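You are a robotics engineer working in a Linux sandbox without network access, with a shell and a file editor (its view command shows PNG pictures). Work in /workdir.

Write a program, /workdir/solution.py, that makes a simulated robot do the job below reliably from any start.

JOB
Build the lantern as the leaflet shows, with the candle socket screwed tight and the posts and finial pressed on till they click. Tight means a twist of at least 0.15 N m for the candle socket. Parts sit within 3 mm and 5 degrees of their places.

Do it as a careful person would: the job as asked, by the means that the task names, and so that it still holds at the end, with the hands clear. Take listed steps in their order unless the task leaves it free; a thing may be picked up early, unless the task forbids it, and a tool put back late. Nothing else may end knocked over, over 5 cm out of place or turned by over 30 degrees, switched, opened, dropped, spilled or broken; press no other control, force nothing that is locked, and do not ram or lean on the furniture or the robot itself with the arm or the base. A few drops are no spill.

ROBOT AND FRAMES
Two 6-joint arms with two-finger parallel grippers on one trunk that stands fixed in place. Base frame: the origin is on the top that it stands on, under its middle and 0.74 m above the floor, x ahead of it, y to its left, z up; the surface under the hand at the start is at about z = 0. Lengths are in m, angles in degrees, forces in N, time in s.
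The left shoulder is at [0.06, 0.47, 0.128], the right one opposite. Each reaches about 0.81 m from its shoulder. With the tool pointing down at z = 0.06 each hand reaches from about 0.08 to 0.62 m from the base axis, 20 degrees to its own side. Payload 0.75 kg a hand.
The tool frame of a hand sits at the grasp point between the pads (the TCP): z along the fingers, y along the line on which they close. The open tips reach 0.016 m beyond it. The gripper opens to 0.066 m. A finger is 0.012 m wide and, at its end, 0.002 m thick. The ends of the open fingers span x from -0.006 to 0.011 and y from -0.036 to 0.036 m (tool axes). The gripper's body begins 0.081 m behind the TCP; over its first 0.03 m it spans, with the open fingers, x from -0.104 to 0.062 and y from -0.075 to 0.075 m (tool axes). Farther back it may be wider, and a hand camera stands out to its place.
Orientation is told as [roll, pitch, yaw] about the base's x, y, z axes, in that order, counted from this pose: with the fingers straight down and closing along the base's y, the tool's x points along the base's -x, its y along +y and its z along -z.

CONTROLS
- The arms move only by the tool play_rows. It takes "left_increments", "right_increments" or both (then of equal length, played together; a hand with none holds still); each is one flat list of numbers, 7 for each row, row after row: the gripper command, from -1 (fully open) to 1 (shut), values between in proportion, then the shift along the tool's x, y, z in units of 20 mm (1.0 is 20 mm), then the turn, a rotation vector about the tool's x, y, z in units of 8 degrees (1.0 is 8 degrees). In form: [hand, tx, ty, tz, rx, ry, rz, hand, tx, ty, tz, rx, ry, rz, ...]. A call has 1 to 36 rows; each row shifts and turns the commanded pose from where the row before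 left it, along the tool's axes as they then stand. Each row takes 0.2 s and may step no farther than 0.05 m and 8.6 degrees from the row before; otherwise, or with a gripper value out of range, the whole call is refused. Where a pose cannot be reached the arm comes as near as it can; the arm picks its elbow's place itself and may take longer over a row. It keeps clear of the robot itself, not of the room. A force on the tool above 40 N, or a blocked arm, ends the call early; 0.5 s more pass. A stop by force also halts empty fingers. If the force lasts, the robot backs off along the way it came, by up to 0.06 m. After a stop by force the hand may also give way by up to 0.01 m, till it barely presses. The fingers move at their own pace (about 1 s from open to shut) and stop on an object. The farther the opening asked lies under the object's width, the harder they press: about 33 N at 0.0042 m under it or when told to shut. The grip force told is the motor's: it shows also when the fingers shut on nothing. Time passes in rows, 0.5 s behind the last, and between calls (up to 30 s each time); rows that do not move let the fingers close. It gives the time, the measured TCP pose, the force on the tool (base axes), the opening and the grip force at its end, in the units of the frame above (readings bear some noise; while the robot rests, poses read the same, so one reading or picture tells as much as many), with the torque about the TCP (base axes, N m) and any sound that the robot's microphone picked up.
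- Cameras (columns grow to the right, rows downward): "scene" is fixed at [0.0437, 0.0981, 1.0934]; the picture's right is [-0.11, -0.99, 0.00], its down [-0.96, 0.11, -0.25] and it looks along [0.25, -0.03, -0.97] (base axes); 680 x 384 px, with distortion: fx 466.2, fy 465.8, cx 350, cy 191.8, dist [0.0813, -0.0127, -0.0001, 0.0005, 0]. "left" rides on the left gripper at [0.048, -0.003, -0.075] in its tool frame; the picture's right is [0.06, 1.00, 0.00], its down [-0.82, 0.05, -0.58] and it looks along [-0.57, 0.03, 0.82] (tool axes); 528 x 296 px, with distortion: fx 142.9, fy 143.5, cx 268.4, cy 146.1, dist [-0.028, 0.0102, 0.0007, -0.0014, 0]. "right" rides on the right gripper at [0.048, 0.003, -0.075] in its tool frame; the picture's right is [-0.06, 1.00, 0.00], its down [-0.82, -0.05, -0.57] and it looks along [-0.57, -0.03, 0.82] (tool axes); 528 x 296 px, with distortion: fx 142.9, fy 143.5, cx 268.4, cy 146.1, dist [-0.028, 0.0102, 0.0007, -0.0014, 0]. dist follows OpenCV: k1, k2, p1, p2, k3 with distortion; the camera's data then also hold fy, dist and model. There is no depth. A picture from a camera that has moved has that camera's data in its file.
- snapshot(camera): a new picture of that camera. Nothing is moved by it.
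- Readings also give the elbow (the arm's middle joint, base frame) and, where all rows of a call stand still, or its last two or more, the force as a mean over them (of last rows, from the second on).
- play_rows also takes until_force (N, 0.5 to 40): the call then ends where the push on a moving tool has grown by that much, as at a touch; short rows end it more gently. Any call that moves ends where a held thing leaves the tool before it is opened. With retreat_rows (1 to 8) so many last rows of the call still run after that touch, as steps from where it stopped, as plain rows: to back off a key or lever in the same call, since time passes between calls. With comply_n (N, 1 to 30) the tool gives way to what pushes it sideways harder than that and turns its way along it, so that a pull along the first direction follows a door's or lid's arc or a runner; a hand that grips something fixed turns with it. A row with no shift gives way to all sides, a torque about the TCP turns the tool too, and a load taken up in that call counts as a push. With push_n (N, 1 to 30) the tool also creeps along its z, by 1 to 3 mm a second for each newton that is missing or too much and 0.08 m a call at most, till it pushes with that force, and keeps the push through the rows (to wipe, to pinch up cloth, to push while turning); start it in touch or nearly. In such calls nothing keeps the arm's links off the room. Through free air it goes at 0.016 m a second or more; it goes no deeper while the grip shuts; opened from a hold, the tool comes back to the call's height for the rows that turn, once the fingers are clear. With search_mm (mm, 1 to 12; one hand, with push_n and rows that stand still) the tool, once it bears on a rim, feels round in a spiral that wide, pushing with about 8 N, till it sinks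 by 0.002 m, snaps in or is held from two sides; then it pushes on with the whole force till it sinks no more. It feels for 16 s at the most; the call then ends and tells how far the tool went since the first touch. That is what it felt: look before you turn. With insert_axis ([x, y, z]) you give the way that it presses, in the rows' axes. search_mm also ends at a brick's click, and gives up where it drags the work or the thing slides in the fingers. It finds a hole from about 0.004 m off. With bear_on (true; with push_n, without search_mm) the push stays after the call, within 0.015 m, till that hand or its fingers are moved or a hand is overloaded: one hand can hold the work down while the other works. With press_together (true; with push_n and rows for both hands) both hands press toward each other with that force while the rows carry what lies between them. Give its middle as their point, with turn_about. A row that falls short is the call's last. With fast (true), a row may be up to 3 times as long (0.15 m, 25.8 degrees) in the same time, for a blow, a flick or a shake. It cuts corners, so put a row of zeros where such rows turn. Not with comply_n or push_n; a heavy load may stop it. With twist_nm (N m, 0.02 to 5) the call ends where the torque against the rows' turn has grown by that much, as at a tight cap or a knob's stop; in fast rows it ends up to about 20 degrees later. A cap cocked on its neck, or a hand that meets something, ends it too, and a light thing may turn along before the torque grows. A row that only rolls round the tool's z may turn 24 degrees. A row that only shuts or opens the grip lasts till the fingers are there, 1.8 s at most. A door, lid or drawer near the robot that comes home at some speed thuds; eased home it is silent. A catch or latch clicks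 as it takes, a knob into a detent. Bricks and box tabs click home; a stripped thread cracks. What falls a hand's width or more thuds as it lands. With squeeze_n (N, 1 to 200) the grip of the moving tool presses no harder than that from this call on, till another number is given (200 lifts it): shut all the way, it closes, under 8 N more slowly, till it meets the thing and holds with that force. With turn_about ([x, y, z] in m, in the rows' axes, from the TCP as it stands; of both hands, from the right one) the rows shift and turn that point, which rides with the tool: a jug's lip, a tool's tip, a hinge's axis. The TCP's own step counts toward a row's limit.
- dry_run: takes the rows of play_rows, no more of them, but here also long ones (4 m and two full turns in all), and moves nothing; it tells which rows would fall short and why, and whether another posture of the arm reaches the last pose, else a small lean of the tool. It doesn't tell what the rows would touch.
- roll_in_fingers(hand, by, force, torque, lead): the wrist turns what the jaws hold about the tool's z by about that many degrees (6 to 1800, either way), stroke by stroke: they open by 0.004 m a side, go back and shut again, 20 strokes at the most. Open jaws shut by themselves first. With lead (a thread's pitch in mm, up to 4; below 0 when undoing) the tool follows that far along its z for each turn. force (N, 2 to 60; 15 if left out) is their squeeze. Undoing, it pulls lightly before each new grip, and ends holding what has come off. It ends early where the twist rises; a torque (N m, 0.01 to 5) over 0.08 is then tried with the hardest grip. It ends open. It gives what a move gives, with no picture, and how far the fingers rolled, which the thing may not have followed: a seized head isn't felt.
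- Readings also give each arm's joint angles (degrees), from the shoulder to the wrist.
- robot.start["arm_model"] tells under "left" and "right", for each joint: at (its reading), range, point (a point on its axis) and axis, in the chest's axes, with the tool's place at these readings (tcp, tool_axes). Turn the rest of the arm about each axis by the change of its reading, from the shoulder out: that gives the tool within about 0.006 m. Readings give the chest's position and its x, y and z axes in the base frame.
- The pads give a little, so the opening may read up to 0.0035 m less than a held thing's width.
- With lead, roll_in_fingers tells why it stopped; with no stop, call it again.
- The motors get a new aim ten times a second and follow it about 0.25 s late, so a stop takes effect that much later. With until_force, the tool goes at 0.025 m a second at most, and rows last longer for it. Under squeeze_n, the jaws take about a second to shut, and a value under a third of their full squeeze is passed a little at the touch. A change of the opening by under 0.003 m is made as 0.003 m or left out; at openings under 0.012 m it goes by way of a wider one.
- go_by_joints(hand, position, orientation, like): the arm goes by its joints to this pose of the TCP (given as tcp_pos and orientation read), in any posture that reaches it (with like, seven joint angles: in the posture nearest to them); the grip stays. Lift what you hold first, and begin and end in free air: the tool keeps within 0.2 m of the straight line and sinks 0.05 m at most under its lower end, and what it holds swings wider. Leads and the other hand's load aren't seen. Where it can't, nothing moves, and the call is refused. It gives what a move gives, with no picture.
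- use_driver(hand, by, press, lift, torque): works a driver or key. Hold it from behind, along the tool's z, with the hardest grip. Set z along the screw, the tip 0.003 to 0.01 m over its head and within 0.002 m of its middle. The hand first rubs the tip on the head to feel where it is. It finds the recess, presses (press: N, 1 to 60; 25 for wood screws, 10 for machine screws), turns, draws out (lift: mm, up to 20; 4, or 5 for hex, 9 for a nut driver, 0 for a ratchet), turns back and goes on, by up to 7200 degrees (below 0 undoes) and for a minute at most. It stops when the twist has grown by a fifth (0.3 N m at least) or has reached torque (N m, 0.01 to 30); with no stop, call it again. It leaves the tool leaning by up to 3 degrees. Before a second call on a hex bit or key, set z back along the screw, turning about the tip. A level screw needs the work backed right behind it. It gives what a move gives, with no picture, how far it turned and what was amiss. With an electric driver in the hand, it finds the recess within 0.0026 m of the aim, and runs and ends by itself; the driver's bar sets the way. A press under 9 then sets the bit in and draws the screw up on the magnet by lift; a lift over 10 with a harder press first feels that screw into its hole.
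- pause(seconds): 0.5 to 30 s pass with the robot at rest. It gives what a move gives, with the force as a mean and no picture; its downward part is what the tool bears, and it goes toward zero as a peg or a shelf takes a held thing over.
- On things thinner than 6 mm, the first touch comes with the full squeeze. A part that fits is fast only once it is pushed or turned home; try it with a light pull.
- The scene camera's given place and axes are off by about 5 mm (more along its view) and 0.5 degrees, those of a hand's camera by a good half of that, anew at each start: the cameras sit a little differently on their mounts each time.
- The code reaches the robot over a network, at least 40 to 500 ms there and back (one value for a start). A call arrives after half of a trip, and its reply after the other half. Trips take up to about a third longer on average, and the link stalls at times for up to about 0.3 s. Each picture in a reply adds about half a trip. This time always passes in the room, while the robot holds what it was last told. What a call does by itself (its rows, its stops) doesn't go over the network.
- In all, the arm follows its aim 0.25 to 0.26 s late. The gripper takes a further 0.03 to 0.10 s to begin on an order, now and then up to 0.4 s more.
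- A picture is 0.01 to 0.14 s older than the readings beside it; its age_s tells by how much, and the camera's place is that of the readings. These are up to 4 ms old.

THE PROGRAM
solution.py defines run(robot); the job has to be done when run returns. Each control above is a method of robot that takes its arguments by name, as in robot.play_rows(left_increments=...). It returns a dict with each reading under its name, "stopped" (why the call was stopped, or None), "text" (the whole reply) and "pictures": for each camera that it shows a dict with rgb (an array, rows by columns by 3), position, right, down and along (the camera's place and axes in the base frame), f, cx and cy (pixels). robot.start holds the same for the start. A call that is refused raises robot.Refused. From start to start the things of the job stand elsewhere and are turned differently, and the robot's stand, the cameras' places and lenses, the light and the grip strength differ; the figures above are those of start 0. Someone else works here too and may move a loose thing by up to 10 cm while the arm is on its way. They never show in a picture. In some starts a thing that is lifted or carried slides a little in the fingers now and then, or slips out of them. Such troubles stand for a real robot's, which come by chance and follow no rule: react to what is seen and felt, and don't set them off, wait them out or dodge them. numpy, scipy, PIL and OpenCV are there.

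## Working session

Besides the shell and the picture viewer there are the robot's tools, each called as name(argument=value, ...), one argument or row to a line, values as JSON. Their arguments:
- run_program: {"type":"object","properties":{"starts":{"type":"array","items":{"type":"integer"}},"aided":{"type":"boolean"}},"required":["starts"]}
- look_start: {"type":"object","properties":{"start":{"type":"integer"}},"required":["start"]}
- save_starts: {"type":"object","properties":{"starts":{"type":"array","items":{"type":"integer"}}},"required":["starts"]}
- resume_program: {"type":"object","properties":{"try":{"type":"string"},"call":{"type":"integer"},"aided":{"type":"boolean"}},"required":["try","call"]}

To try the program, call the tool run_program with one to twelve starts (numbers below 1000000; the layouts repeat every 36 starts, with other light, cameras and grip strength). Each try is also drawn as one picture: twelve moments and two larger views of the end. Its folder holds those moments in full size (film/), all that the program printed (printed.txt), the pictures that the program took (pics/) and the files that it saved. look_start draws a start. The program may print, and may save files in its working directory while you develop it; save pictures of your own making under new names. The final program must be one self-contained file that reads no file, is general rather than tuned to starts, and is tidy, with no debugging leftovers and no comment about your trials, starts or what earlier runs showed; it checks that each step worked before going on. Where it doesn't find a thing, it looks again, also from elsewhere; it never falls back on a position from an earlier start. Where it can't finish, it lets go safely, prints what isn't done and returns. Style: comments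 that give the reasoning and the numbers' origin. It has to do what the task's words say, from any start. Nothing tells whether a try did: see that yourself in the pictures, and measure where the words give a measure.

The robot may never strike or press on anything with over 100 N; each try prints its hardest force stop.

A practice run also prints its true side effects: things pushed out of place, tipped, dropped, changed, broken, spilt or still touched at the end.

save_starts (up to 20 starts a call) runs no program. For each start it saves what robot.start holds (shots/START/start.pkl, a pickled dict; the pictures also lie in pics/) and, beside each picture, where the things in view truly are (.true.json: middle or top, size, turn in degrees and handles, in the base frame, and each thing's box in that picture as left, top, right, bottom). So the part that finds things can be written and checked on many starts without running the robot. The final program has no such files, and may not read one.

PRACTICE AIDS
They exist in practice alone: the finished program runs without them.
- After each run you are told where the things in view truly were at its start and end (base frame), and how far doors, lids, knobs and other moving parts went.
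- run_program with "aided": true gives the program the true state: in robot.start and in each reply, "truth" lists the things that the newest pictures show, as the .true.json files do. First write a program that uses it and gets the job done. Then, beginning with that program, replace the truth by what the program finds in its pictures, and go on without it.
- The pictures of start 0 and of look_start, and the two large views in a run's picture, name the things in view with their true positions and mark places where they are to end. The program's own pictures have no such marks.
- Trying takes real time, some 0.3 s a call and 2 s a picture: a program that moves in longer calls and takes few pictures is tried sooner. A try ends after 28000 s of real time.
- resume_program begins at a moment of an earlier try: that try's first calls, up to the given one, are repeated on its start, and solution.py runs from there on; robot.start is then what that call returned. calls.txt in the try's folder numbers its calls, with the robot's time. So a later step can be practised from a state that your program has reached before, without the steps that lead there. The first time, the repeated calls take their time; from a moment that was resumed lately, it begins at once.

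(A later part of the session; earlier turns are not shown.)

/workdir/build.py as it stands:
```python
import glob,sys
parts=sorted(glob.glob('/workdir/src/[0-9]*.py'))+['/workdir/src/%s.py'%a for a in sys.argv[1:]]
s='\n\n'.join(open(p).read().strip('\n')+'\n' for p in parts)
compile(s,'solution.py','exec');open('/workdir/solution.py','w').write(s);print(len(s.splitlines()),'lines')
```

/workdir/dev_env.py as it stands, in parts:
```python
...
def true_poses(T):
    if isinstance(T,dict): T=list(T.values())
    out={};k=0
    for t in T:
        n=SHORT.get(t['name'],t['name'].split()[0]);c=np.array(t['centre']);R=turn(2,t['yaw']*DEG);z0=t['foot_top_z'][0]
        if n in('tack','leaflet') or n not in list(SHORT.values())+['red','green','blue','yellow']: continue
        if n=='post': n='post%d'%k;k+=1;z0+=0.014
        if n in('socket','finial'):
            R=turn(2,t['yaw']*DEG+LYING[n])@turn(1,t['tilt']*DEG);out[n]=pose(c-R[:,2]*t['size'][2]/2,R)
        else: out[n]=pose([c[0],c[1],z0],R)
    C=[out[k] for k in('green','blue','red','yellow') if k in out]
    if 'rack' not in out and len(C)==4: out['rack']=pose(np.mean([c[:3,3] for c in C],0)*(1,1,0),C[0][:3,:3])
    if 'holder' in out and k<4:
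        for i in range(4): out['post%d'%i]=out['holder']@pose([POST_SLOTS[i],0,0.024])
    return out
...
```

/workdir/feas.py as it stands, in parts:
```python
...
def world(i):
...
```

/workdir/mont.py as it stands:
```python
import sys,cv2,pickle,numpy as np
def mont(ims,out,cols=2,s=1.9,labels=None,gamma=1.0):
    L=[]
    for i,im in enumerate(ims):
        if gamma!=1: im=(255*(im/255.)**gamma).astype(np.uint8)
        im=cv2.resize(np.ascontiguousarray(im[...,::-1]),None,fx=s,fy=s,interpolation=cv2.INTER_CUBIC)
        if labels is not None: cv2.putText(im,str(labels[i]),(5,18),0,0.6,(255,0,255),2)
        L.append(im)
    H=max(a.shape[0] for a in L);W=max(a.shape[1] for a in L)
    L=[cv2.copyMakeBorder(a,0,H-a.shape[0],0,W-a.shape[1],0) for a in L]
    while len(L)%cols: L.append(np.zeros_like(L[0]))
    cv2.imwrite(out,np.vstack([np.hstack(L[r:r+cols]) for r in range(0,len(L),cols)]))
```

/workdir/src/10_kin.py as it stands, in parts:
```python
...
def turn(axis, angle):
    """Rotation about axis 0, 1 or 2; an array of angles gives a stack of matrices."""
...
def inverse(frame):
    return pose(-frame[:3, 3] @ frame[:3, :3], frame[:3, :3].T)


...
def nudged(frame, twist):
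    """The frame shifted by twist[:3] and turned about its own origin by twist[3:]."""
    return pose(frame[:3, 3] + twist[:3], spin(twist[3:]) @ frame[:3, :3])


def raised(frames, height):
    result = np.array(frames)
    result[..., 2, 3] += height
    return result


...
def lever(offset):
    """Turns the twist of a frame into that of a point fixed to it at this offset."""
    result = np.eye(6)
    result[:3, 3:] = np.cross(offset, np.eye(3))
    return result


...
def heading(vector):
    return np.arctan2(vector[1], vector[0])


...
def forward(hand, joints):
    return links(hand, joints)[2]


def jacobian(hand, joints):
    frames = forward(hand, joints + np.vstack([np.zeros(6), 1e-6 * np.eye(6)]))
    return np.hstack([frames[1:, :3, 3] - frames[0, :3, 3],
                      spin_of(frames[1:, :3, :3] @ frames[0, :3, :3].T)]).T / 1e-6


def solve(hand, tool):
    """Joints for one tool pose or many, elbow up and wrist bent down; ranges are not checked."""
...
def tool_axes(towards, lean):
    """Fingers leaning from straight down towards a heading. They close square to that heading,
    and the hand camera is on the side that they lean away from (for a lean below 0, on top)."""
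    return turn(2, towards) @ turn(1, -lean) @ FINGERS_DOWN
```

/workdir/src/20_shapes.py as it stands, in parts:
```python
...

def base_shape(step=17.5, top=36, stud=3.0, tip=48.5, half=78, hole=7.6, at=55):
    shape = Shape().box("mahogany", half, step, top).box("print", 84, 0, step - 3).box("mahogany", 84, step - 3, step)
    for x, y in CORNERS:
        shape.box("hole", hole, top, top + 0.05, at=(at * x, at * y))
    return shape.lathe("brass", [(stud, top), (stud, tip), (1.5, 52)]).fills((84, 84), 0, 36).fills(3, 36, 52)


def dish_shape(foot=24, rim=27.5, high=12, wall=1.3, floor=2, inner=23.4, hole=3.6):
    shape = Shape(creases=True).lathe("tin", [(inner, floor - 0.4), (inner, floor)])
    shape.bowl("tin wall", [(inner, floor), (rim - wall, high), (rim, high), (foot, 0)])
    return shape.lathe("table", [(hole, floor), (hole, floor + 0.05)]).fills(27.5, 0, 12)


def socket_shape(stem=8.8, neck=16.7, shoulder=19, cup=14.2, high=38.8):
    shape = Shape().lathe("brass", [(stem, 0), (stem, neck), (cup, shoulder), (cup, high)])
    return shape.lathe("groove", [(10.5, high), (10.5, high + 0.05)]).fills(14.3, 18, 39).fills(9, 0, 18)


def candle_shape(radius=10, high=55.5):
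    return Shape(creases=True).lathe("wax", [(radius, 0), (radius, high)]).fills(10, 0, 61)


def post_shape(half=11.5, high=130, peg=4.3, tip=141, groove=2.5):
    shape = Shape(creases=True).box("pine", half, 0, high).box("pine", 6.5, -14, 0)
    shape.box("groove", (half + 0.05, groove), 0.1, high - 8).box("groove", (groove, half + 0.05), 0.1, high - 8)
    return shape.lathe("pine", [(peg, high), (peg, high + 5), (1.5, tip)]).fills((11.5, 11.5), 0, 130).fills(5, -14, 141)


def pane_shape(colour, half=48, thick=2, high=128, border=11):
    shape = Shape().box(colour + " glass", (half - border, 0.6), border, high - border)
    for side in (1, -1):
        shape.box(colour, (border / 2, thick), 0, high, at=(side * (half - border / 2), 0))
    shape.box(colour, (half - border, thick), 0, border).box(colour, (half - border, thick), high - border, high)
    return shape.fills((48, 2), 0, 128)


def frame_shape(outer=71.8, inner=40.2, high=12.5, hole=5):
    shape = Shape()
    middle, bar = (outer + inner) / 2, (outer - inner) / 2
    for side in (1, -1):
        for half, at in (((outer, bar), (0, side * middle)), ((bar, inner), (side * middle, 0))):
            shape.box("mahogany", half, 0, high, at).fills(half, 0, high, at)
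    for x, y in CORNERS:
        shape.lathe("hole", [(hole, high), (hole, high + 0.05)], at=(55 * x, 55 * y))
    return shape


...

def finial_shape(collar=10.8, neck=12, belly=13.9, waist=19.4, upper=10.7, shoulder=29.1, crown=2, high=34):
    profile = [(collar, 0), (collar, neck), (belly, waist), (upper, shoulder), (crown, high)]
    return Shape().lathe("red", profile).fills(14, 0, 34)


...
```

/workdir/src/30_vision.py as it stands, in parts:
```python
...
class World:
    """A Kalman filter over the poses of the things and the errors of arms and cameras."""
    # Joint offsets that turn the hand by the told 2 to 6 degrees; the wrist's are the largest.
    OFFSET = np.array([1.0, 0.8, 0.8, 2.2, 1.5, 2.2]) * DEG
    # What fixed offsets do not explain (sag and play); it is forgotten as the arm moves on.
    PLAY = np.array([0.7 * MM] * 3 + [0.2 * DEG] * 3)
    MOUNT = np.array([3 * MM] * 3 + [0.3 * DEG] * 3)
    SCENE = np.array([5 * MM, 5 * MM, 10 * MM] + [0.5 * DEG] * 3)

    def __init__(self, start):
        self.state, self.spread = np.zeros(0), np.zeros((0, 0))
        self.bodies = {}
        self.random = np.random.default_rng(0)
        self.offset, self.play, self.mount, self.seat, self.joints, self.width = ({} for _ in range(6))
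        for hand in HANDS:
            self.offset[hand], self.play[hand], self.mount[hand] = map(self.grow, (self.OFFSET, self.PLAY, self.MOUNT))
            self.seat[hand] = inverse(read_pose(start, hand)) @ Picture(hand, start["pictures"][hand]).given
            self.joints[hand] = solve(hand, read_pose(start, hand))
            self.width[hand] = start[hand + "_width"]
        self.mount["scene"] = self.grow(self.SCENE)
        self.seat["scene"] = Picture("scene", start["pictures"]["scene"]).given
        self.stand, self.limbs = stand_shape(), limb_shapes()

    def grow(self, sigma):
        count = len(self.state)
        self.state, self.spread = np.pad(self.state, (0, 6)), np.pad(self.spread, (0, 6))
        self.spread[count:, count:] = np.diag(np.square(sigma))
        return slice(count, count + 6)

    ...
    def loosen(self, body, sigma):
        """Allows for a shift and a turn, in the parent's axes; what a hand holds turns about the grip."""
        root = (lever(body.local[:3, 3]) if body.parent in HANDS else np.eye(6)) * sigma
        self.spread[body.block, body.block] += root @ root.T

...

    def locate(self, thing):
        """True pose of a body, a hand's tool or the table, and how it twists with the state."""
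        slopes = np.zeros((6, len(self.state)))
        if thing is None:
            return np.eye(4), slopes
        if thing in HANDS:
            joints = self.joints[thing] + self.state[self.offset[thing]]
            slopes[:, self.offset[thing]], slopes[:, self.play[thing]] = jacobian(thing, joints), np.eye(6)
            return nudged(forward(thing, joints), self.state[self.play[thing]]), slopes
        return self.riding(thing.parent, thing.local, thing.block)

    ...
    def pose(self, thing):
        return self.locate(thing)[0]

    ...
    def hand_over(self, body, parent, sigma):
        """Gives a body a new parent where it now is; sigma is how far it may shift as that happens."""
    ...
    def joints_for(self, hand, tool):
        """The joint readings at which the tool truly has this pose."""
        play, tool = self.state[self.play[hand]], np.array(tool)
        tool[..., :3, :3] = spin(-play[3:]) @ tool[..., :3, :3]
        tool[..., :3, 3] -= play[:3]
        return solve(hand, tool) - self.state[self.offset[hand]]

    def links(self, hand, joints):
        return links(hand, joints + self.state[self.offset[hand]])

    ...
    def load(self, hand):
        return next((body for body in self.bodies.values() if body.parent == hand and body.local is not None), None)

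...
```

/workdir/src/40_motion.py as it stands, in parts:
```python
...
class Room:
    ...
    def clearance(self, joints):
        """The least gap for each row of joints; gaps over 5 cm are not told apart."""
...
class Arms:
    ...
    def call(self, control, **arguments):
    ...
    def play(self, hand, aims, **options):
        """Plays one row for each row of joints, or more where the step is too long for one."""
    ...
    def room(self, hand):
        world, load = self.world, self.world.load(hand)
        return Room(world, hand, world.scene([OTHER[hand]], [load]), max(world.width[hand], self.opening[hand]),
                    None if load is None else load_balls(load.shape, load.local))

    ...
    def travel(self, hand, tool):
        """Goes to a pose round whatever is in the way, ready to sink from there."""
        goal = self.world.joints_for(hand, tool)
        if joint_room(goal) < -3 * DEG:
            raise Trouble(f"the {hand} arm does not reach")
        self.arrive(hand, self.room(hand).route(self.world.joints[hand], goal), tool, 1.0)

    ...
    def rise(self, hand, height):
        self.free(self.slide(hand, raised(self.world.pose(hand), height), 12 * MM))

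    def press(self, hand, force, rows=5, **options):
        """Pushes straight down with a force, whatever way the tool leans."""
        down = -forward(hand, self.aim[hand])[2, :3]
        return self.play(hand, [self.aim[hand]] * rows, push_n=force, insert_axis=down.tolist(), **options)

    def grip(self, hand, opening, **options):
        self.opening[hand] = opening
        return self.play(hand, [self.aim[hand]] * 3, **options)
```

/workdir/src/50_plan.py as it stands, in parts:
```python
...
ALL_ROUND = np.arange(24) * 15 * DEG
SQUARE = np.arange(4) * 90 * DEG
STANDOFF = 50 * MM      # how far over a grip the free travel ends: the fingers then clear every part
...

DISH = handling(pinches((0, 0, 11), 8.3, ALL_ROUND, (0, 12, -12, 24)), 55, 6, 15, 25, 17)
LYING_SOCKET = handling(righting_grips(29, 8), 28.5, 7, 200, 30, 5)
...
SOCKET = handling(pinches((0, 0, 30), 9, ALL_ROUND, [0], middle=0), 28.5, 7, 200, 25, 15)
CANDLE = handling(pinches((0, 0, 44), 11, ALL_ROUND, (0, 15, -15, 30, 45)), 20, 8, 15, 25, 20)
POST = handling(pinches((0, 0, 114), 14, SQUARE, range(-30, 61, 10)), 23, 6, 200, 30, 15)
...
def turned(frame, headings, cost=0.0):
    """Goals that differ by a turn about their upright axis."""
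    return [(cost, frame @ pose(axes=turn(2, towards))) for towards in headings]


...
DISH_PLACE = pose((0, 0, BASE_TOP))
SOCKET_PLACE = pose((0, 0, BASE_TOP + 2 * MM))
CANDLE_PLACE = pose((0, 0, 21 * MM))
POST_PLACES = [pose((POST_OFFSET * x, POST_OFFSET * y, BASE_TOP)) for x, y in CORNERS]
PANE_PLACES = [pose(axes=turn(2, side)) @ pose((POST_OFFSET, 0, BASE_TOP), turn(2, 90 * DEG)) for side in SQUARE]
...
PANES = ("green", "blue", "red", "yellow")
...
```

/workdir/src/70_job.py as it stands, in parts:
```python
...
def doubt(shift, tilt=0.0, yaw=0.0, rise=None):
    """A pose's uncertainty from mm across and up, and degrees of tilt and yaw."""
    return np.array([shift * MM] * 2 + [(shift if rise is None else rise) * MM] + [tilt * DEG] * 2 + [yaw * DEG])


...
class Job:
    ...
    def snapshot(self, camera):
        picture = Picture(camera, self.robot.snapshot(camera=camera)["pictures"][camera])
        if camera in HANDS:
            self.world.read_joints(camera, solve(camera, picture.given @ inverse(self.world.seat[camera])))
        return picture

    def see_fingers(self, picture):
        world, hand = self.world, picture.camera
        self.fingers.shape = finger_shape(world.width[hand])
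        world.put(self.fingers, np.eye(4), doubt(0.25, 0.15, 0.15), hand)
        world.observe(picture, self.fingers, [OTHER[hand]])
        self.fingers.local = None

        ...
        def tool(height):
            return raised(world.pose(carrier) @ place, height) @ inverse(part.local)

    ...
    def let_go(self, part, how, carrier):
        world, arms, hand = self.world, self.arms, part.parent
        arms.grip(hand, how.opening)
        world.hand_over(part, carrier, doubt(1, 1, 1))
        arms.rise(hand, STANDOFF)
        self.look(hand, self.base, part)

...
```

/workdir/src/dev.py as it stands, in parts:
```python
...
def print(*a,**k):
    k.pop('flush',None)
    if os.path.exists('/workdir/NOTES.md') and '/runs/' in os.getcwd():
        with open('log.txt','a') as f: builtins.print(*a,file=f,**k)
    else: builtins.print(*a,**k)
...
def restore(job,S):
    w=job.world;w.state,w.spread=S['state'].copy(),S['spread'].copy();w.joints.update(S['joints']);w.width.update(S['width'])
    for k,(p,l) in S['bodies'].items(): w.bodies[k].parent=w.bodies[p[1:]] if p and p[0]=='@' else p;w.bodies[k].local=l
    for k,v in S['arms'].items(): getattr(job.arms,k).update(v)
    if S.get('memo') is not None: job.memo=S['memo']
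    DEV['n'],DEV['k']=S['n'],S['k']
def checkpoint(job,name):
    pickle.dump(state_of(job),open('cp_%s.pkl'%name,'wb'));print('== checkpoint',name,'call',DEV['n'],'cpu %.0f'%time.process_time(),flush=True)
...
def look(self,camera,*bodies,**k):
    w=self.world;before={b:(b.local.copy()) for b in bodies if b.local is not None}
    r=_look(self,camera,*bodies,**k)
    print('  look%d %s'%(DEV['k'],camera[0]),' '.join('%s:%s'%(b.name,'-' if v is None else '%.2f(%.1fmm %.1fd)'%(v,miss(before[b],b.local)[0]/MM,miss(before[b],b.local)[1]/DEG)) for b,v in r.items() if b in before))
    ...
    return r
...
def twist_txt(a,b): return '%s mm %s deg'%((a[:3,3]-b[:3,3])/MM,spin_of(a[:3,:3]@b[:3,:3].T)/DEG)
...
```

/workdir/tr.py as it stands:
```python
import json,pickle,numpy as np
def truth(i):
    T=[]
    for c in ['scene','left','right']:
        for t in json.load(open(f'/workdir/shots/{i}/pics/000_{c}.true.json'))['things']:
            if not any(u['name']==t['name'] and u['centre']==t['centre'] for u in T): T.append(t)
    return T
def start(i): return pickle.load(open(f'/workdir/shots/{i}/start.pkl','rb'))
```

View /workdir/start0/pics/000_scene.png

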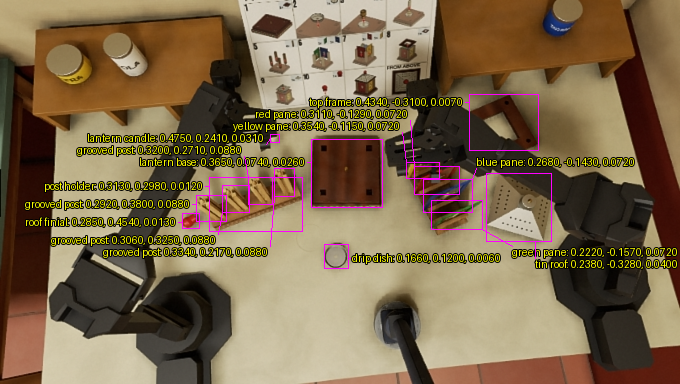

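```bash
cd /workdir; python3 - <<'E'
import re
p='src/30_vision.py';s=open(p).read()
s=s.replace('''    # What fixed offsets do not explain''','''    # Each arm as a whole also stands a few millimetres off its told place.
    FOOT = np.array([4 * MM, 3 * MM, 2 * MM, 0.25 * DEG, 0.25 * DEG, 0.05 * DEG])
    # What fixed offsets do not explain''')
s=s.replace('''        self.offset, self.play, self.mount, self.seat, self.joints, self.width = ({} for _ in range(6))
        for hand in HANDS:
            self.offset[hand], self.play[hand], self.mount[hand] = map(self.grow, (self.OFFSET, self.PLAY, self.MOUNT))
''','''        self.offset, self.foot, self.play, self.mount, self.seat, self.joints, self.width = ({} for _ in range(7))
        for hand in HANDS:
            self.offset[hand], self.foot[hand] = self.grow(self.OFFSET), self.grow(self.FOOT)
            self.play[hand], self.mount[hand] = self.grow(self.PLAY), self.grow(self.MOUNT)
''')
s=s.replace('''            slopes[:, self.offset[thing]], slopes[:, self.play[thing]] = jacobian(thing, joints), np.eye(6)
            return nudged(forward(thing, joints), self.state[self.play[thing]]), slopes
''','''            tool = self.footing(thing) @ forward(thing, joints)
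            slopes[:, self.offset[thing]], slopes[:, self.play[thing]] = jacobian(thing, joints), np.eye(6)
            slopes[:, self.foot[thing]] = lever(tool[:3, 3] - SHOULDER[thing])
            return nudged(tool, self.state[self.play[thing]]), slopes
''')
s=s.replace('''    def locate(self, thing):''','''    def footing(self, hand):
        return nudged(pose(SHOULDER[hand]), self.state[self.foot[hand]]) @ pose(-SHOULDER[hand])

    def locate(self, thing):''')
s=s.replace("return solve(hand, tool) - self.state[self.offset[hand]]","return solve(hand, inverse(self.footing(hand)) @ tool) - self.state[self.offset[hand]]")
s=s.replace("return links(hand, joints + self.state[self.offset[hand]])","return self.footing(hand) @ links(hand, joints + self.state[self.offset[hand]])")
open(p,'w').write(s)
p='src/20_shapes.py';s=open(p).read()
for a,b in [("step=17.5, top=36, stud=3.0, tip=48.5, half=78, hole=7.6","step=18, top=36, stud=2.9, tip=49.4, half=78, hole=7.6"),
("foot=24, rim=27.5, high=12, wall=1.3, floor=2, inner=23.4","foot=24.1, rim=27.7, high=11, wall=1.3, floor=1.8, inner=22.9"),
("stem=8.8, neck=16.7, shoulder=19, cup=14.2, high=38.8","stem=8.9, neck=14.2, shoulder=18.9, cup=14.4, high=38.5"),
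("radius=10, high=55.5","radius=9.8, high=57"),
("half=11.5, high=130, peg=4.3, tip=141, groove=2.5","half=11.6, high=130, peg=4.2, tip=141.8, groove=2.6"),
("half=48, thick=2, high=128, border=11","half=47.6, thick=1.8, high=127.6, border=9.3"),
("high=12.5, hole=5)","high=12.8, hole=5.4)"),("collar=10.8, neck=12, belly=13.9","collar=10.7, neck=12, belly=13.8")]:
    assert a in s,a;s=s.replace(a,b)
open(p,'w').write(s)
p='dev_env.py';s=open(p).read()
s=s.replace("    if 'holder' in out and k<4:","""    P=[out['post%d'%i] for i in range(k)]
    if 'holder' not in out and k==4: out['holder']=pose(np.mean([c[:3,3] for c in P],0)*(1,1,0),turn(2,heading(P[3][:3,3]-P[0][:3,3])))
    if 'holder' in out and k<4:""")
open(p,'w').write(s)
E
python3 - <<'E'
import sys;sys.path.insert(0,'/workdir')
from tr import *
for i in (9,0,5):
  print(i)
  for t in truth(i): print('  ',{k:v for k,v in t.items() if k not in('box',)})
E
```

```text
9
   {'name': 'lantern base', 'centre': [0.245, 0.059, 0.026], 'size': [0.168, 0.168, 0.052], 'yaw': -98.0, 'tilt': 0, 'foot_top_z': [0.0, 0.052]}
   {'name': 'drip dish', 'centre': [0.095, 0.099, 0.006], 'size': [0.056, 0.056, 0.012], 'yaw': 51.0, 'tilt': 0, 'foot_top_z': [0.0, 0.012]}
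   {'name': 'lantern candle', 'centre': [0.445, 0.12, 0.031], 'size': [0.02, 0.02, 0.061], 'yaw': -107.0, 'tilt': 0, 'foot_top_z': [0.0, 0.061]}
   {'name': 'blue pane', 'centre': [0.259, -0.105, 0.072], 'size': [0.096, 0.004, 0.128], 'yaw': -90.0, 'tilt': 1, 'foot_top_z': [0.008, 0.136]}
   {'name': 'yellow pane', 'centre': [0.349, -0.105, 0.072], 'size': [0.096, 0.004, 0.128], 'yaw': -90.0, 'tilt': 1, 'foot_top_z': [0.008, 0.136]}
   {'name': 'red pane', 'centre': [0.304, -0.105, 0.072], 'size': [0.096, 0.004, 0.128], 'yaw': -90.0, 'tilt': 1, 'foot_top_z': [0.008, 0.136]}
   {'name': 'green pane', 'centre': [0.211, -0.105, 0.072], 'size': [0.096, 0.004, 0.128], 'yaw': -90.0, 'tilt': 1, 'foot_top_z': [0.008, 0.136]}
   {'name': 'top frame', 'centre': [0.407, -0.338, 0.007], 'size': [0.144, 0.144, 0.013], 'yaw': 36.0, 'tilt': 0, 'foot_top_z': [0.0, 0.013]}
   {'name': 'tin roof', 'centre': [0.087, -0.189, 0.04], 'size': [0.132, 0.132, 0.079], 'yaw': 171.0, 'tilt': 0, 'foot_top_z': [0.0, 0.079]}
   {'name': 'candle socket', 'centre': [0.186, 0.309, 0.015], 'size': [0.029, 0.029, 0.039], 'yaw': -165.0, 'tilt': 90, 'foot_top_z': [0.0, 0.029]}
   {'name': 'grooved post', 'centre': [0.405, 0.355, 0.088], 'size': [0.023, 0.023, 0.155], 'yaw': -90.0, 'tilt': 0, 'foot_top_z': [0.01, 0.165]}
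   {'name': 'grooved post', 'centre': [0.405, 0.299, 0.088], 'size': [0.023, 0.023, 0.155], 'yaw': -90.0, 'tilt': 0, 'foot_top_z': [0.01, 0.165]}
   {'name': 'grooved post', 'centre': [0.405, 0.243, 0.088], 'size': [0.023, 0.023, 0.155], 'yaw': -90.0, 'tilt': 0, 'foot_top_z': [0.01, 0.165]}
   {'name': 'grooved post', 'centre': [0.405, 0.187, 0.088], 'size': [0.023, 0.023, 0.155], 'yaw': -90.0, 'tilt': 0, 'foot_top_z': [0.01, 0.165]}
   {'name': 'roof finial', 'centre': [0.229, 0.24, 0.013], 'size': [0.028, 0.028, 0.034], 'yaw': 12.0, 'tilt': 82, 'foot_top_z': [-0.003, 0.029]}
   {'name': 'pane holder', 'centre': [0.28, -0.105, 0.017], 'size': [0.08, 0.18, 0.034], 'yaw': -90.0, 'tilt': 0, 'foot_top_z': [0.0, 0.034]}
0
   {'name': 'lantern base', 'centre': [0.365, 0.074, 0.026], 'size': [0.168, 0.168, 0.052], 'yaw': 174.0, 'tilt': 0, 'foot_top_z': [0.0, 0.052]}
   {'name': 'drip dish', 'centre': [0.166, 0.12, 0.006], 'size': [0.056, 0.056, 0.012], 'yaw': -153.0, 'tilt': 0, 'foot_top_z': [0.0, 0.012]}
   {'name': 'lantern candle', 'centre': [0.475, 0.241, 0.031], 'size': [0.02, 0.02, 0.061], 'yaw': 107.0, 'tilt': 0, 'foot_top_z': [0.0, 0.061]}
   {'name': 'blue pane', 'centre': [0.268, -0.143, 0.072], 'size': [0.096, 0.004, 0.128], 'yaw': -72.0, 'tilt': 1, 'foot_top_z': [0.008, 0.136]}
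   {'name': 'yellow pane', 'centre': [0.354, -0.115, 0.072], 'size': [0.096, 0.004, 0.128], 'yaw': -72.0, 'tilt': 1, 'foot_top_z': [0.008, 0.136]}
   {'name': 'red pane', 'centre': [0.311, -0.129, 0.072], 'size': [0.096, 0.004, 0.128], 'yaw': -72.0, 'tilt': 1, 'foot_top_z': [0.008, 0.136]}
   {'name': 'green pane', 'centre': [0.222, -0.157, 0.072], 'size': [0.096, 0.004, 0.128], 'yaw': -72.0, 'tilt': 1, 'foot_top_z': [0.008, 0.136]}
   {'name': 'top frame', 'centre': [0.434, -0.31, 0.007], 'size': [0.144, 0.144, 0.013], 'yaw': 18.0, 'tilt': 0, 'foot_top_z': [0.0, 0.013]}
   {'name': 'tin roof', 'centre': [0.238, -0.328, 0.04], 'size': [0.132, 0.132, 0.079], 'yaw': -23.0, 'tilt': 0, 'foot_top_z': [0.0, 0.079]}
   {'name': 'candle socket', 'centre': [0.505, 0.381, 0.015], 'size': [0.029, 0.029, 0.039], 'yaw': 117.0, 'tilt': 90, 'foot_top_z': [0.0, 0.029]}
   {'name': 'grooved post', 'centre': [0.292, 0.38, 0.088], 'size': [0.023, 0.023, 0.155], 'yaw': -75.0, 'tilt': 0, 'foot_top_z': [0.01, 0.165]}
   {'name': 'grooved post', 'centre': [0.306, 0.325, 0.088], 'size': [0.023, 0.023, 0.155], 'yaw': -75.0, 'tilt': 0, 'foot_top_z': [0.01, 0.165]}
   {'name': 'grooved post', 'centre': [0.32, 0.271, 0.088], 'size': [0.023, 0.023, 0.155], 'yaw': -75.0, 'tilt': 0, 'foot_top_z': [0.01, 0.165]}
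   {'name': 'grooved post', 'centre': [0.334, 0.217, 0.088], 'size': [0.023, 0.023, 0.155], 'yaw': -75.0, 'tilt': 0, 'foot_top_z': [0.01, 0.165]}
   {'name': 'roof finial', 'centre': [0.285, 0.454, 0.013], 'size': [0.028, 0.028, 0.034], 'yaw': -59.0, 'tilt': 82, 'foot_top_z': [-0.003, 0.029]}
   {'name': 'post holder', 'centre': [0.313, 0.298, 0.012], 'size': [0.216, 0.06, 0.024], 'yaw': -75.0, 'tilt': 0, 'foot_top_z': [0.0, 0.024]}
5
   {'name': 'lantern base', 'centre': [0.346, 0.062, 0.026], 'size': [0.168, 0.168, 0.052], 'yaw': -100.0, 'tilt': 0, 'foot_top_z': [0.0, 0.052]}
   {'name': 'drip dish', 'centre': [0.09, 0.207, 0.006], 'size': [0.056, 0.056, 0.012], 'yaw': 69.0, 'tilt': 0, 'foot_top_z': [0.0, 0.012]}
   {'name': 'lantern candle', 'centre': [0.487, 0.268, 0.031], 'size': [0.02, 0.02, 0.061], 'yaw': 64.0, 'tilt': 0, 'foot_top_z': [0.0, 0.061]}
   {'name': 'blue pane', 'centre': [0.288, -0.112, 0.072], 'size': [0.096, 0.004, 0.128], 'yaw': -92.0, 'tilt': 1, 'foot_top_z': [0.008, 0.136]}
   {'name': 'yellow pane', 'centre': [0.378, -0.116, 0.072], 'size': [0.096, 0.004, 0.128], 'yaw': -92.0, 'tilt': 1, 'foot_top_z': [0.008, 0.136]}
   {'name': 'red pane', 'centre': [0.333, -0.114, 0.072], 'size': [0.096, 0.004, 0.128], 'yaw': -92.0, 'tilt': 1, 'foot_top_z': [0.008, 0.136]}
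   {'name': 'green pane', 'centre': [0.24, -0.11, 0.072], 'size': [0.096, 0.004, 0.128], 'yaw': -92.0, 'tilt': 1, 'foot_top_z': [0.008, 0.136]}
   {'name': 'top frame', 'centre': [0.446, -0.398, 0.007], 'size': [0.144, 0.144, 0.013], 'yaw': 147.0, 'tilt': 0, 'foot_top_z': [0.0, 0.013]}
   {'name': 'tin roof', 'centre': [0.141, -0.274, 0.04], 'size': [0.132, 0.132, 0.079], 'yaw': 77.0, 'tilt': 0, 'foot_top_z': [0.0, 0.079]}
   {'name': 'candle socket', 'centre': [0.451, 0.21, 0.015], 'size': [0.029, 0.029, 0.039], 'yaw': 71.0, 'tilt': 90, 'foot_top_z': [0.0, 0.029]}
   {'name': 'grooved post', 'centre': [0.38, 0.418, 0.088], 'size': [0.023, 0.023, 0.155], 'yaw': -105.0, 'tilt': 0, 'foot_top_z': [0.01, 0.165]}
   {'name': 'grooved post', 'centre': [0.365, 0.364, 0.088], 'size': [0.023, 0.023, 0.155], 'yaw': -105.0, 'tilt': 0, 'foot_top_z': [0.01, 0.165]}
   {'name': 'grooved post', 'centre': [0.351, 0.31, 0.088], 'size': [0.023, 0.023, 0.155], 'yaw': -105.0, 'tilt': 0, 'foot_top_z': [0.01, 0.165]}
   {'name': 'grooved post', 'centre': [0.336, 0.256, 0.088], 'size': [0.023, 0.023, 0.155], 'yaw': -105.0, 'tilt': 0, 'foot_top_z': [0.01, 0.165]}
   {'name': 'roof finial', 'centre': [0.183, 0.394, 0.013], 'size': [0.028, 0.028, 0.034], 'yaw': 2.0, 'tilt': 82, 'foot_top_z': [-0.003, 0.029]}
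   {'name': 'pane holder', 'centre': [0.309, -0.113, 0.017], 'size': [0.08, 0.18, 0.034], 'yaw': -92.0, 'tilt': 0, 'foot_top_z': [0.0, 0.034]}
```

```bash
cd /workdir; cat > src/exp.py <<'E'
# ======== EXPERIMENT ========
def truth_survey(job):
    import sys;sys.path.insert(0,'/workdir')
    import dev_env as D, feas
    i=int(os.getcwd().split('start')[-1].split('_')[0]);cwd=os.getcwd();os.chdir('/workdir');W=feas.world(i);os.chdir(cwd)
    w=job.world
    for k,b in W.bodies.items():
        w.put(w.bodies[k],W.pose(b),doubt(2,0.05,2,0.2) if k[:4]!='post' and k not in PANES else doubt(2,1,2,0.3))
    job.look('scene',job.base,job.frame,job.holder)
    base=w.pose(job.base)[:3,3]
    for h in HANDS:
        pic=job.snapshot(h);job.see_fingers(pic)
        job.look(h,job.base,job.frame,job.holder)
    job.arms.travel('right',pose((0.25,-0.35,0.3),tool_axes(0.5,0.3)))
    for h,az in(('left',-1),('right',1)):
        for a,lean in((0,0),(60,25),(110,10),(60,45)):
            R=tool_axes(az*a*DEG,lean*DEG);p=base+(0,0,0.27 if lean<30 else .25)-0.12*np.array([R[0,2],R[1,2],0])+(0,-az*0.1,0)
            try: job.arms.travel(h,pose(p,R))
            except Trouble as e: print(e);continue
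            job.look(h,job.base,job.frame,job.holder,job.dish,job.socket,job.finial,job.candle,job.roof,*job.posts,*job.panes.values())
        job.arms.travel(h,pose((0.25,-az*0.35,0.3),tool_axes(az*0.5,0.3)))
    print({h:(w.state[w.offset[h]]/DEG,w.state[w.foot[h]]*1e3) for h in HANDS})
def tell(*names):
    T=DEV['truth'] or [];T=list(T.values()) if isinstance(T,dict) else T
    B=[t for t in T if t['name']=='lantern base']
    for t in T:
        if any(n in t['name'] for n in names):
            c=np.array(t['centre'])
            if B:
                c=(c-np.array(B[0]['centre'])*(1,1,0))@turn(2,B[0]['yaw']*DEG)
                if abs(c[:2]).max()>.1: continue
            print('   TRUE',t['name'],c*1e3,'yaw',t['yaw']-(B[0]['yaw'] if B else 0),'tilt',t['tilt'],t['foot_top_z'],'base',B and (B[0]['centre'],B[0]['yaw']))
def report(job,part,carrier,place):
    print('  RESULT',part.name,twist_txt(job.world.pose(part),job.world.pose(carrier)@place));tell(part.name.rstrip('0123'))
def s_dish(job):
    plan,place=job.fit(job.dish,DISH,job.base,turned(DISH_PLACE,ALL_ROUND));report(job,job.dish,job.base,place)
    job.let_go(job.dish,DISH,job.base);report(job,job.dish,job.base,place)
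def s_stand(job):
    plan,place=job.fit(job.socket,LYING_SOCKET,job.base,sum((turned(P,ALL_ROUND) for P in PANE_PLACES),[]));report(job,job.socket,job.base,place)
    job.let_go(job.socket,LYING_SOCKET,job.base);report(job,job.socket,job.base,place)
def s_screw(job):
    a=job.arms;w=job.world
    plan,place=job.fit(job.socket,SOCKET,job.base,turned(raised(SOCKET_PLACE,3*MM),ALL_ROUND),job.dish);report(job,job.socket,job.base,place)
    h=plan.hand
    a.grip(h,SOCKET.opening);w.hand_over(job.socket,job.base,doubt(1,1,1));job.look(OTHER[h],job.base,job.socket)
    tool=w.pose(h)
    rolls=np.arange(-170,171,5)*DEG;Q=np.tile(w.joints[h],(len(rolls),1));Q[:,5]=rolls
    print((a.room(h).clearance(Q)*1e3).astype(int))
    def roll(by,step,**o):
        q=a.aim[h].copy();g=q.copy();g[5]+=SENSE[h]*by
        n=int(np.ceil(abs(by)/step));rows=[1-2*a.opening[h]/OPEN,0,0,0,0,0,by/n/(8*DEG)]*n
        r=a.call('play_rows',**{h+'_increments':rows},**o);a.aim[h]=w.joints[h] if r['stopped'] else g
        print('     M',r[h+'_ft_torque'],'j6 %.0f'%(w.joints[h][5]/DEG),'tcp',w.pose(h)[:3,3]*1e3);return r
    for k in range(8):
        roll(-110*DEG-SENSE[h]*a.aim[h][5],20*DEG)
        a.grip(h,0,squeeze_n=200)
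        r=roll(220*DEG,7*DEG,twist_nm=0.2)
        if r['stopped']: roll(25*DEG,2*DEG,twist_nm=0.2)
        a.grip(h,SOCKET.opening)
        w.loosen(job.socket,doubt(.3,.3,0,1));job.look(OTHER[h],job.base,job.socket);report(job,job.socket,job.base,place)
        if r['stopped']: break
    a.rise(h,STANDOFF);job.look(h,job.base,job.socket)
def s_candle(job):
    plan,place=job.fit(job.candle,CANDLE,job.socket,turned(CANDLE_PLACE,ALL_ROUND),job.socket);report(job,job.candle,job.socket,place)
    job.let_go(job.candle,CANDLE,job.socket);report(job,job.candle,job.socket,place)
def s_post(k):
    def f(job):
        P=job.posts[k]
        plan,place=job.fit(P,POST,job.base,turned(POST_PLACES[k],SQUARE));report(job,P,job.base,place)
        for n in(10,20,30):
            r=job.arms.press(plan.hand,n);job.world.loosen(P,SLIDING);job.look(OTHER[plan.hand],job.base,P);report(job,P,job.base,place)
        job.let_go(P,POST,job.base);report(job,P,job.base,place)
    return f
STEPS=[('survey',truth_survey),('dish',s_dish),('stand',s_stand),('screw',s_screw),('candle',s_candle)]+[('post%d'%k,s_post(k)) for k in range(4)]
RESUME=None
def run(robot):
    robot=Spy(robot);steps=STEPS
    if RESUME:
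        robot.start=pickle.load(open('/workdir/runs/%s/start.pkl'%RESUME[0],'rb'));job=Job(robot);restore(job,pickle.load(open('/workdir/runs/%s/cp_%s.pkl'%RESUME[:2],'rb')))
        steps=STEPS[[n for n,_ in STEPS].index(RESUME[2]):]
    else: job=Job(robot)
    pickle.dump({k:v for k,v in robot.start.items()},open('start.pkl','wb'))
    for name,f in steps:
        f(job);checkpoint(job,name)
E
sed -i 's/^DISH = handling(pinches((0, 0, 11), 8.3, ALL_ROUND, (0, 12, -12, 24)), 55, 6, 15, 25, 17)/DISH = handling(pinches((0, 0, 11), 8.3, ALL_ROUND, (0, 12, -12, 24)), 55, 6, 8, 25, 17)/' src/50_plan.py
python3 build.py dev exp; python3 feas.py 9 5 2 3 6 8
```

```text
1459 lines
9 [0.54  0.074] [0.536 0.072] dis:l0/0(1.0) soc:l-35/55(0.4) soc:l0/0(0.1) can:l0/0(0.3) pos:l20/20(0.5) pos:l0/0(0.0) pos:l0/0(0.0) pos:l10/10(0.1) gre:l30/30(1.1) blu:r40/40(1.9) red:r40/40(1.3) yel:l40/40(2.8) [ 7. 10.  8.  9.] fra:r25/25(1.5) roo:r40/40(1.9) fin:l-37/45(0.2) 2s
5 [0.54  0.074] [0.54  0.054] dis:l0/0(1.1) soc:l30/-60(0.7) soc:l0/0(0.1) can:l15/15(0.1) pos:l40/40(1.3) pos:l20/20(0.3) pos:l0/0(0.0) pos:l20/20(0.3) gre:l40/40(1.2) blu:l40/40(1.9) red:l50/50(2.6) yel:r50/50(3.5) [inf  9. inf 10.] fra:r35/35(1.9) roo:r50/50(2.5) fin:l2/-80(1.4) 1s
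2 [0.542 0.07 ] [0.51  0.076] dis:l0/0(1.0) soc:l45/-45(0.2) soc:l0/0(0.0) can:l15/15(0.2) pos:l0/0(0.0) pos:l0/0(0.0) pos:l0/0(0.0) pos:l0/0(0.0) gre:l30/30(1.5) blu:l30/30(1.0) red:l30/30(0.9) yel:l30/30(1.0) [4. 4. 4. 4.] fra:r45/45(3.3) roo:r60/60(3.3) fin:l3/85(2.0) 1s
3 [0.54 0.17] [0.532 0.158] dis:l0/0(1.0) soc:l-40/50(0.3) soc:l0/0(0.0) can:l0/0(0.0) pos:l0/0(0.0) pos:l0/0(0.0) pos:l0/0(0.0) pos:l0/0(0.0) gre:l20/20(0.5) blu:l20/20(0.4) red:l20/20(0.5) yel:l30/30(0.9) [2. 2. 2. 2.] fra:r45/45(3.9) roo:l50/50(2.6) fin:l12/-70(1.2) 1s
6 [0.54 0.17] [0.468 0.186] dis:l0/0(1.0) soc:l-25/65(2.5) soc:l0/0(0.0) can:l0/0(0.0) pos:l0/0(0.0) pos:l0/0(0.0) pos:l20/20(0.3) pos:l0/0(0.0) gre:l10/10(1.5) blu:l10/10(0.2) red:l30/30(1.0) yel:l30/30(0.7) [3. 3. 5. 5.] fra:r55/55(3.9) roo:r60/60(3.8) fin:l-17/65(1.0) 1s
8 [0.54 0.07] [0.514 0.086] dis:l0/0(1.0) soc:l50/-40(0.3) soc:l0/0(0.0) can:l0/0(0.0) pos:l0/0(0.0) pos:l10/10(0.1) pos:l10/10(0.1) pos:l0/0(0.0) gre:l40/40(2.0) blu:l50/50(3.2) red:r40/40(1.6) yel:r40/40(3.3) [10. 12. inf 16.] fra:r35/35(1.7) roo:r40/40(2.1) fin:l-37/45(0.2) 1s
```

run_program(
  starts=[2],
  aided=true,
)

```text
start 2: the program crashed; ended at 93 s after 41 calls; force stops 0; side effects: none; picture: runs/015_start2/film.png
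truly, at the start (base frame, m): lantern base middle [0.183, 0.166, 0.026], turned 35.0 degrees; drip dish middle [0.213, 0.371, 0.006], turned -79.0 degrees; lantern candle middle [0.451, 0.087, 0.031], turned -13.0 degrees; blue pane middle [0.177, -0.124, 0.072], turned -70.0 degrees; yellow pane middle [0.261, -0.093, 0.072], turned -70.0 degrees; red pane middle [0.219, -0.109, 0.072], turned -70.0 degrees; green pane middle [0.132, -0.141, 0.072], turned -70.0 degrees; top frame middle [0.45, -0.3, 0.007], turned -111.0 degrees; tin roof middle [0.195, -0.322, 0.04], turned 138.0 degrees; candle socket middle [0.378, -0.003, 0.015], turned -16.0 degrees; grooved post middle [0.364, 0.352, 0.088], turned -95.0 degrees; grooved post middle [0.359, 0.296, 0.088], turned -95.0 degrees; grooved post middle [0.354, 0.24, 0.088], turned -95.0 degrees; grooved post middle [0.35, 0.184, 0.088], turned -95.0 degrees; roof finial middle [0.454, 0.336, 0.013], turned 156.0 degrees; post holder middle [0.357, 0.268, 0.012], turned -95.0 degrees
truly, at the end (base frame, m): lantern base middle [0.183, 0.166, 0.026], turned 35.0 degrees; drip dish middle [0.182, 0.166, 0.042], turned -115.0 degrees; lantern candle middle [0.451, 0.087, 0.031], turned -13.0 degrees; blue pane middle [0.177, -0.124, 0.072], turned -70.0 degrees; yellow pane middle [0.261, -0.093, 0.072], turned -70.0 degrees; red pane middle [0.219, -0.109, 0.072], turned -70.0 degrees; green pane middle [0.132, -0.141, 0.072], turned -70.0 degrees; top frame middle [0.45, -0.3, 0.007], turned -111.0 degrees; tin roof middle [0.195, -0.322, 0.04], turned 138.0 degrees; candle socket middle [0.378, -0.003, 0.015], turned -16.0 degrees; grooved post middle [0.364, 0.352, 0.088], turned -95.0 degrees; grooved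 post middle [0.359, 0.296, 0.088], turned -95.0 degrees; grooved post middle [0.354, 0.24, 0.088], turned -95.0 degrees; grooved post middle [0.35, 0.184, 0.088], turned -95.0 degrees; roof finial middle [0.454, 0.336, 0.013], turned 156.0 degrees; lantern leaflet middle [0.605, 0.075, 0.133], turned -89.0 degrees
Traceback (most recent call last):
  File "solution.py", line 1459, in run
    f(job);checkpoint(job,name)
    ~^^^^^
  File "solution.py", line 1414, in s_stand
    plan,place=job.fit(job.socket,LYING_SOCKET,job.base,sum((turned(P,ALL_ROUND) for P in PANE_PLACES),[]));report(job,job.socket,job.base,place)
               ~~~~~~~^^^^^^^^^^^^^^^^^^^^^^^^^^^^^^^^^^^^^^^^^^^^^^^^^^^^^^^^^^^^^^^^^^^^^^^^^^^^^^^^^^^^^
  File "solution.py", line 1288, in fit
    self.take(plan, how)
    ~~~~~~~~~^^^^^^^^^^^
  File "solution.py", line 1251, in take
    arms.travel(hand, raised(world.pose(part) @ plan.grip, STANDOFF))
    ~~~~~~~~~~~^^^^^^^^^^^^^^^^^^^^^^^^^^^^^^^^^^^^^^^^^^^^^^^^^^^^^^
  File "solution.py", line 1358, in g
    n0=DEV['n'];r=f(self,hand,tool,*a,**k)
                  ~^^^^^^^^^^^^^^^^^^^^^^^
  File "solution.py", line 995, in travel
    self.arrive(hand, self.room(hand).route(self.world.joints[hand], goal), tool, 1.0)
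    ~~~~~~~~~~~^^^^^^^^^^^^^^^^^^^^^^^^^^^^^^^^^^^^^^^^^^^^^^^^^^^^^^^^^^^^^^^^^^^^^^^
  File "solution.py", line 1371, in arrive
    _arrive(self,hand,route,tool,trust)
    ~~~~~~~^^^^^^^^^^^^^^^^^^^^^^^^^^^^
  File "solution.py", line 987, in arrive
    self.free(self.play(hand, rows + rows[-1:] + [goal + way * behind] * 2 + [rest]))
    ~~~~~~~~~^^^^^^^^^^^^^^^^^^^^^^^^^^^^^^^^^^^^^^^^^^^^^^^^^^^^^^^^^^^^^^^^^^^^^^^^
  File "solution.py", line 976, in free
    raise Trouble(f"a move was cut short: {reply['stopped']}")
<run_path>.Trouble: a move was cut short: stopped in row 31 (left hand): the arm was blocked (hand on the other arm); the commanded pose is now the measured one
```

```bash
cd /workdir; cat runs/015_start2/log.txt | cut -c1-260; ls runs/015_start2/film
```

```text
  look1 s base:0.89(1.3mm 0.4d) frame:1.00(2.3mm 0.7d) holder:0.89(1.7mm 0.6d)
  look3 l base:1.00(0.5mm 0.2d) frame:1.00(1.1mm 0.4d) holder:0.89(0.3mm 0.3d)
  look5 r base:1.00(0.2mm 0.0d) frame:- holder:0.88(0.1mm 0.0d)
  #6 t8 play r rows14  F[4 1 5] w65.9 g0  
     travel err [-1.0154 -2.2024 -1.1673] mm [ 0.5832 -0.0204  0.0844] deg
  #7 t10 play l rows9  F[ 3 -3  3] w65.9 g0  
     travel err [ 0.0597  0.324  -0.3927] mm [ 0.1617 -0.2738  0.3177] deg
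  look6 l base:0.88(0.7mm 0.0d) frame:- holder:0.73(0.6mm 0.0d) dish:0.88(0.6mm 0.0d) socket:- finial:0.88(1.0mm 0.4d) candle:- roof:- post0:0.89(0.7mm 0.5d) post1:0.70(0.6mm 0.3d) post2:0.84(0.8mm 0.9d) post3:0.70(0.1mm 0.8d) green:- blue:0.91(0.9mm 1.1d) red
  #9 t15 play l rows15  F[ 1 -2  5] w65.9 g0  
     travel err [-1.084   0.8755 -0.1312] mm [-0.3634 -0.0755 -0.4664] deg
  look7 l base:0.94(0.1mm 0.0d) frame:0.76(0.1mm 0.0d) holder:0.93(0.3mm 0.0d) dish:- socket:0.76(0.9mm 0.7d) finial:- candle:- roof:- post0:0.90(0.1mm 0.3d) post1:0.72(0.6mm 0.3d) post2:0.88(0.0mm 0.4d) post3:0.81(0.6mm 0.3d) green:- blue:- red:0.53(0.3mm 0.1
  #11 t21 play l rows19  F[ 2 -3  4] w65.9 g0  
     travel err [ 0.9909 -0.2803  1.715 ] mm [ 0.0945 -0.0052 -0.065 ] deg
  look8 l base:0.85(0.2mm 0.0d) frame:- holder:0.72(0.1mm 0.0d) dish:- socket:- finial:- candle:- roof:0.54(0.0mm 0.0d) post0:- post1:0.93(0.2mm 0.4d) post2:0.90(0.1mm 0.4d) post3:0.91(0.5mm 0.2d) green:0.85(0.6mm 1.3d) blue:0.64(0.4mm 0.2d) red:0.67(0.4mm 0.2
  #13 t27 play l rows15  F[2 1 4] w65.9 g0  
     travel err [ 0.7413  0.6831 -2.4814] mm [-0.3575  0.0322  0.3684] deg
  look9 l base:0.92(0.3mm 0.0d) frame:0.78(0.3mm 0.0d) holder:0.97(0.2mm 0.0d) dish:- socket:0.75(0.5mm 0.2d) finial:- candle:- roof:- post0:0.65(0.2mm 0.0d) post1:0.88(0.2mm 0.2d) post2:0.91(0.2mm 0.1d) post3:0.81(0.2mm 0.0d) green:0.60(2.8mm 0.8d) blue:0.56(
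  #15 t36 play l rows29  F[ 2 -3  4] w65.9 g0  
     travel err [-2.2837 -1.8854  1.5144] mm [-0.1817  0.3368 -0.3445] deg
the right arm does not reach
  #16 t40 play r rows17  F[ 0  4 -1] w65.9 g0  
     travel err [-0.2494  0.8884 -6.714 ] mm [-1.3301 -0.3933  0.0407] deg
  look10 r base:0.88(0.5mm 0.0d) frame:- holder:0.83(0.5mm 0.0d) dish:0.97(0.5mm 0.0d) socket:0.89(0.7mm 0.1d) finial:- candle:0.91(0.5mm 0.0d) roof:- post0:0.74(0.5mm 0.2d) post1:0.74(0.5mm 0.1d) post2:0.81(0.3mm 0.0d) post3:0.83(0.4mm 0.1d) green:- blue:- re
the right arm does not reach
  #18 t44 play r rows10  F[ 0 -2  0] w65.9 g0  
     travel err [ 0.2235 -0.6118  0.0688] mm [ 0.3021 -0.1556 -0.3353] deg
  look11 r base:0.93(0.2mm 0.0d) frame:- holder:0.66(0.1mm 0.0d) dish:0.91(0.2mm 0.0d) socket:0.81(0.3mm 0.6d) finial:- candle:0.91(0.5mm 0.0d) roof:- post0:0.63(0.2mm 0.1d) post1:0.55(0.1mm 0.1d) post2:0.75(0.1mm 0.1d) post3:0.90(0.1mm 0.0d) green:- blue:- re
  #20 t49 play r rows16  F[3 4 5] w65.9 g0  
     travel err [ 0.6081 -0.8511  0.4345] mm [0.8571 0.4058 0.1494] deg
{'left': (array([-0.433 , -0.0433, -0.3382,  0.939 , -0.202 ,  1.0622]), array([-3.1049,  0.5983, -0.9215, -0.7647,  2.5052,  0.0159])), 'right': (array([-0.4519, -0.1887,  0.4185,  2.3059, -0.844 ,  3.3505]), array([-0.8388, -1.312 ,  0.7785,  1.1057, -0.7174
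== checkpoint survey call 20 cpu 6
PLAN dish left lean 0 0 cost 1.0
  #21 t54 play r rows19  F[0 2 2] w65.9 g0  
     travel err [ 3.8389 -1.4972 -7.2479] mm [-1.1113  0.231   0.1198] deg
  #22 t57 play l rows11  F[1 0 3] w65.9 g0  
     travel err [ 2.1613  1.2078 -0.5489] mm [ 0.0725 -0.0881  0.2833] deg
  look12 l base:- dish:0.79(0.1mm 0.0d)
  #24 t59 play l rows5  F[1 0 3] w65.9 g0  
     arrive err [ 0.0179 -0.0549  0.111 ] mm [ 0.1644  0.04   -0.3319] deg
  #25 t62 play l rows8  F[0 0 3] w65.9 g0  
     slide err [-1.2047 -0.2702  0.6089] mm [-0.1068  0.2757  0.042 ] deg
  look13 l dish:0.72(0.0mm 0.0d)
  #27 t65 play l rows3 {'squeeze_n': 8} F[1 1 3] w53.4 g9  
  #28 t67 play l rows4  F[ 0  0 -4] w53.4 g9  
     slide err [ 0.8377 -0.6442  1.4212] mm [-0.0679 -0.1625  0.0134] deg
  #29 t70 play l rows12  F[0 0 3] w53.4 g8  
     travel err [ 2.493   1.5821 -2.5047] mm [ 0.7134 -0.0301  0.178 ] deg
  look14 l base:0.97(0.0mm 0.0d) dish:0.93(2.0mm 0.8d)
  look15 r base:0.64(0.0mm 0.0d) dish:0.88(0.0mm 0.2d)
  #32 t73 play l rows5  F[0 0 4] w53.4 g8  
     arrive err [-0.2711  0.4215  1.016 ] mm [-0.084   0.005  -0.3502] deg
  look16 l base:0.97(0.0mm 0.0d) dish:0.88(0.0mm 0.1d)
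  look17 r base:0.73(0.0mm 0.0d) dish:0.74(0.1mm 0.0d)
  #35 t78 play l rows9  F[1 3 8] w53.4 g9  
     slide err [-0.3476  0.658   2.6738] mm [-0.4365 -0.2023  0.277 ] deg
  look18 r base:0.73(0.0mm 0.0d) dish:0.55(0.6mm 1.4d)
  look19 l base:0.82(0.0mm 0.0d) dish:0.91(0.7mm 1.0d)
  RESULT dish [-0.1697  0.9526  0.7654] mm [0.0038 0.3202 0.4077] deg
   TRUE drip dish [-0.2456  1.3927 42.    ] yaw -150.0 tilt 0 [0.036, 0.048] base ([0.183, 0.166, 0.026], 35.0)
  #38 t82 play l rows3  F[ 0 -2  1] w65.9 g0  
  #39 t84 play l rows6  F[ 1 -1 -5] w65.9 g0  
     slide err [0.6211 0.0038 0.6922] mm [-0.2013 -0.3847  0.1395] deg
  look20 l base:0.92(0.0mm 0.0d) dish:0.97(1.1mm 0.6d)
  RESULT dish [-0.3369  0.9647  1.2332] mm [-0.4863  0.0343  0.4767] deg
   TRUE drip dish [-0.8192  0.5736 42.    ] yaw -150.0 tilt 0 [0.036, 0.048] base ([0.183, 0.166, 0.026], 35.0)
== checkpoint dish call 40 cpu 7
PLAN socket left lean 45 -45 cost 0.2
  #41 t93 play l rows34  F[ 4 -5  0] w42.6 g0 stopped in row 31 (left hand): the arm was blocked (hand on the other arm); the commanded pose is now the measured one {'stops so far': 1}
00_0s.png
01_0s.png
02_15s.png
03_21s.png
04_27s.png
05_44s.png
06_49s.png
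07_62s.png
08_70s.png
09_78s.png
10_93s.png
11_93s.png
```

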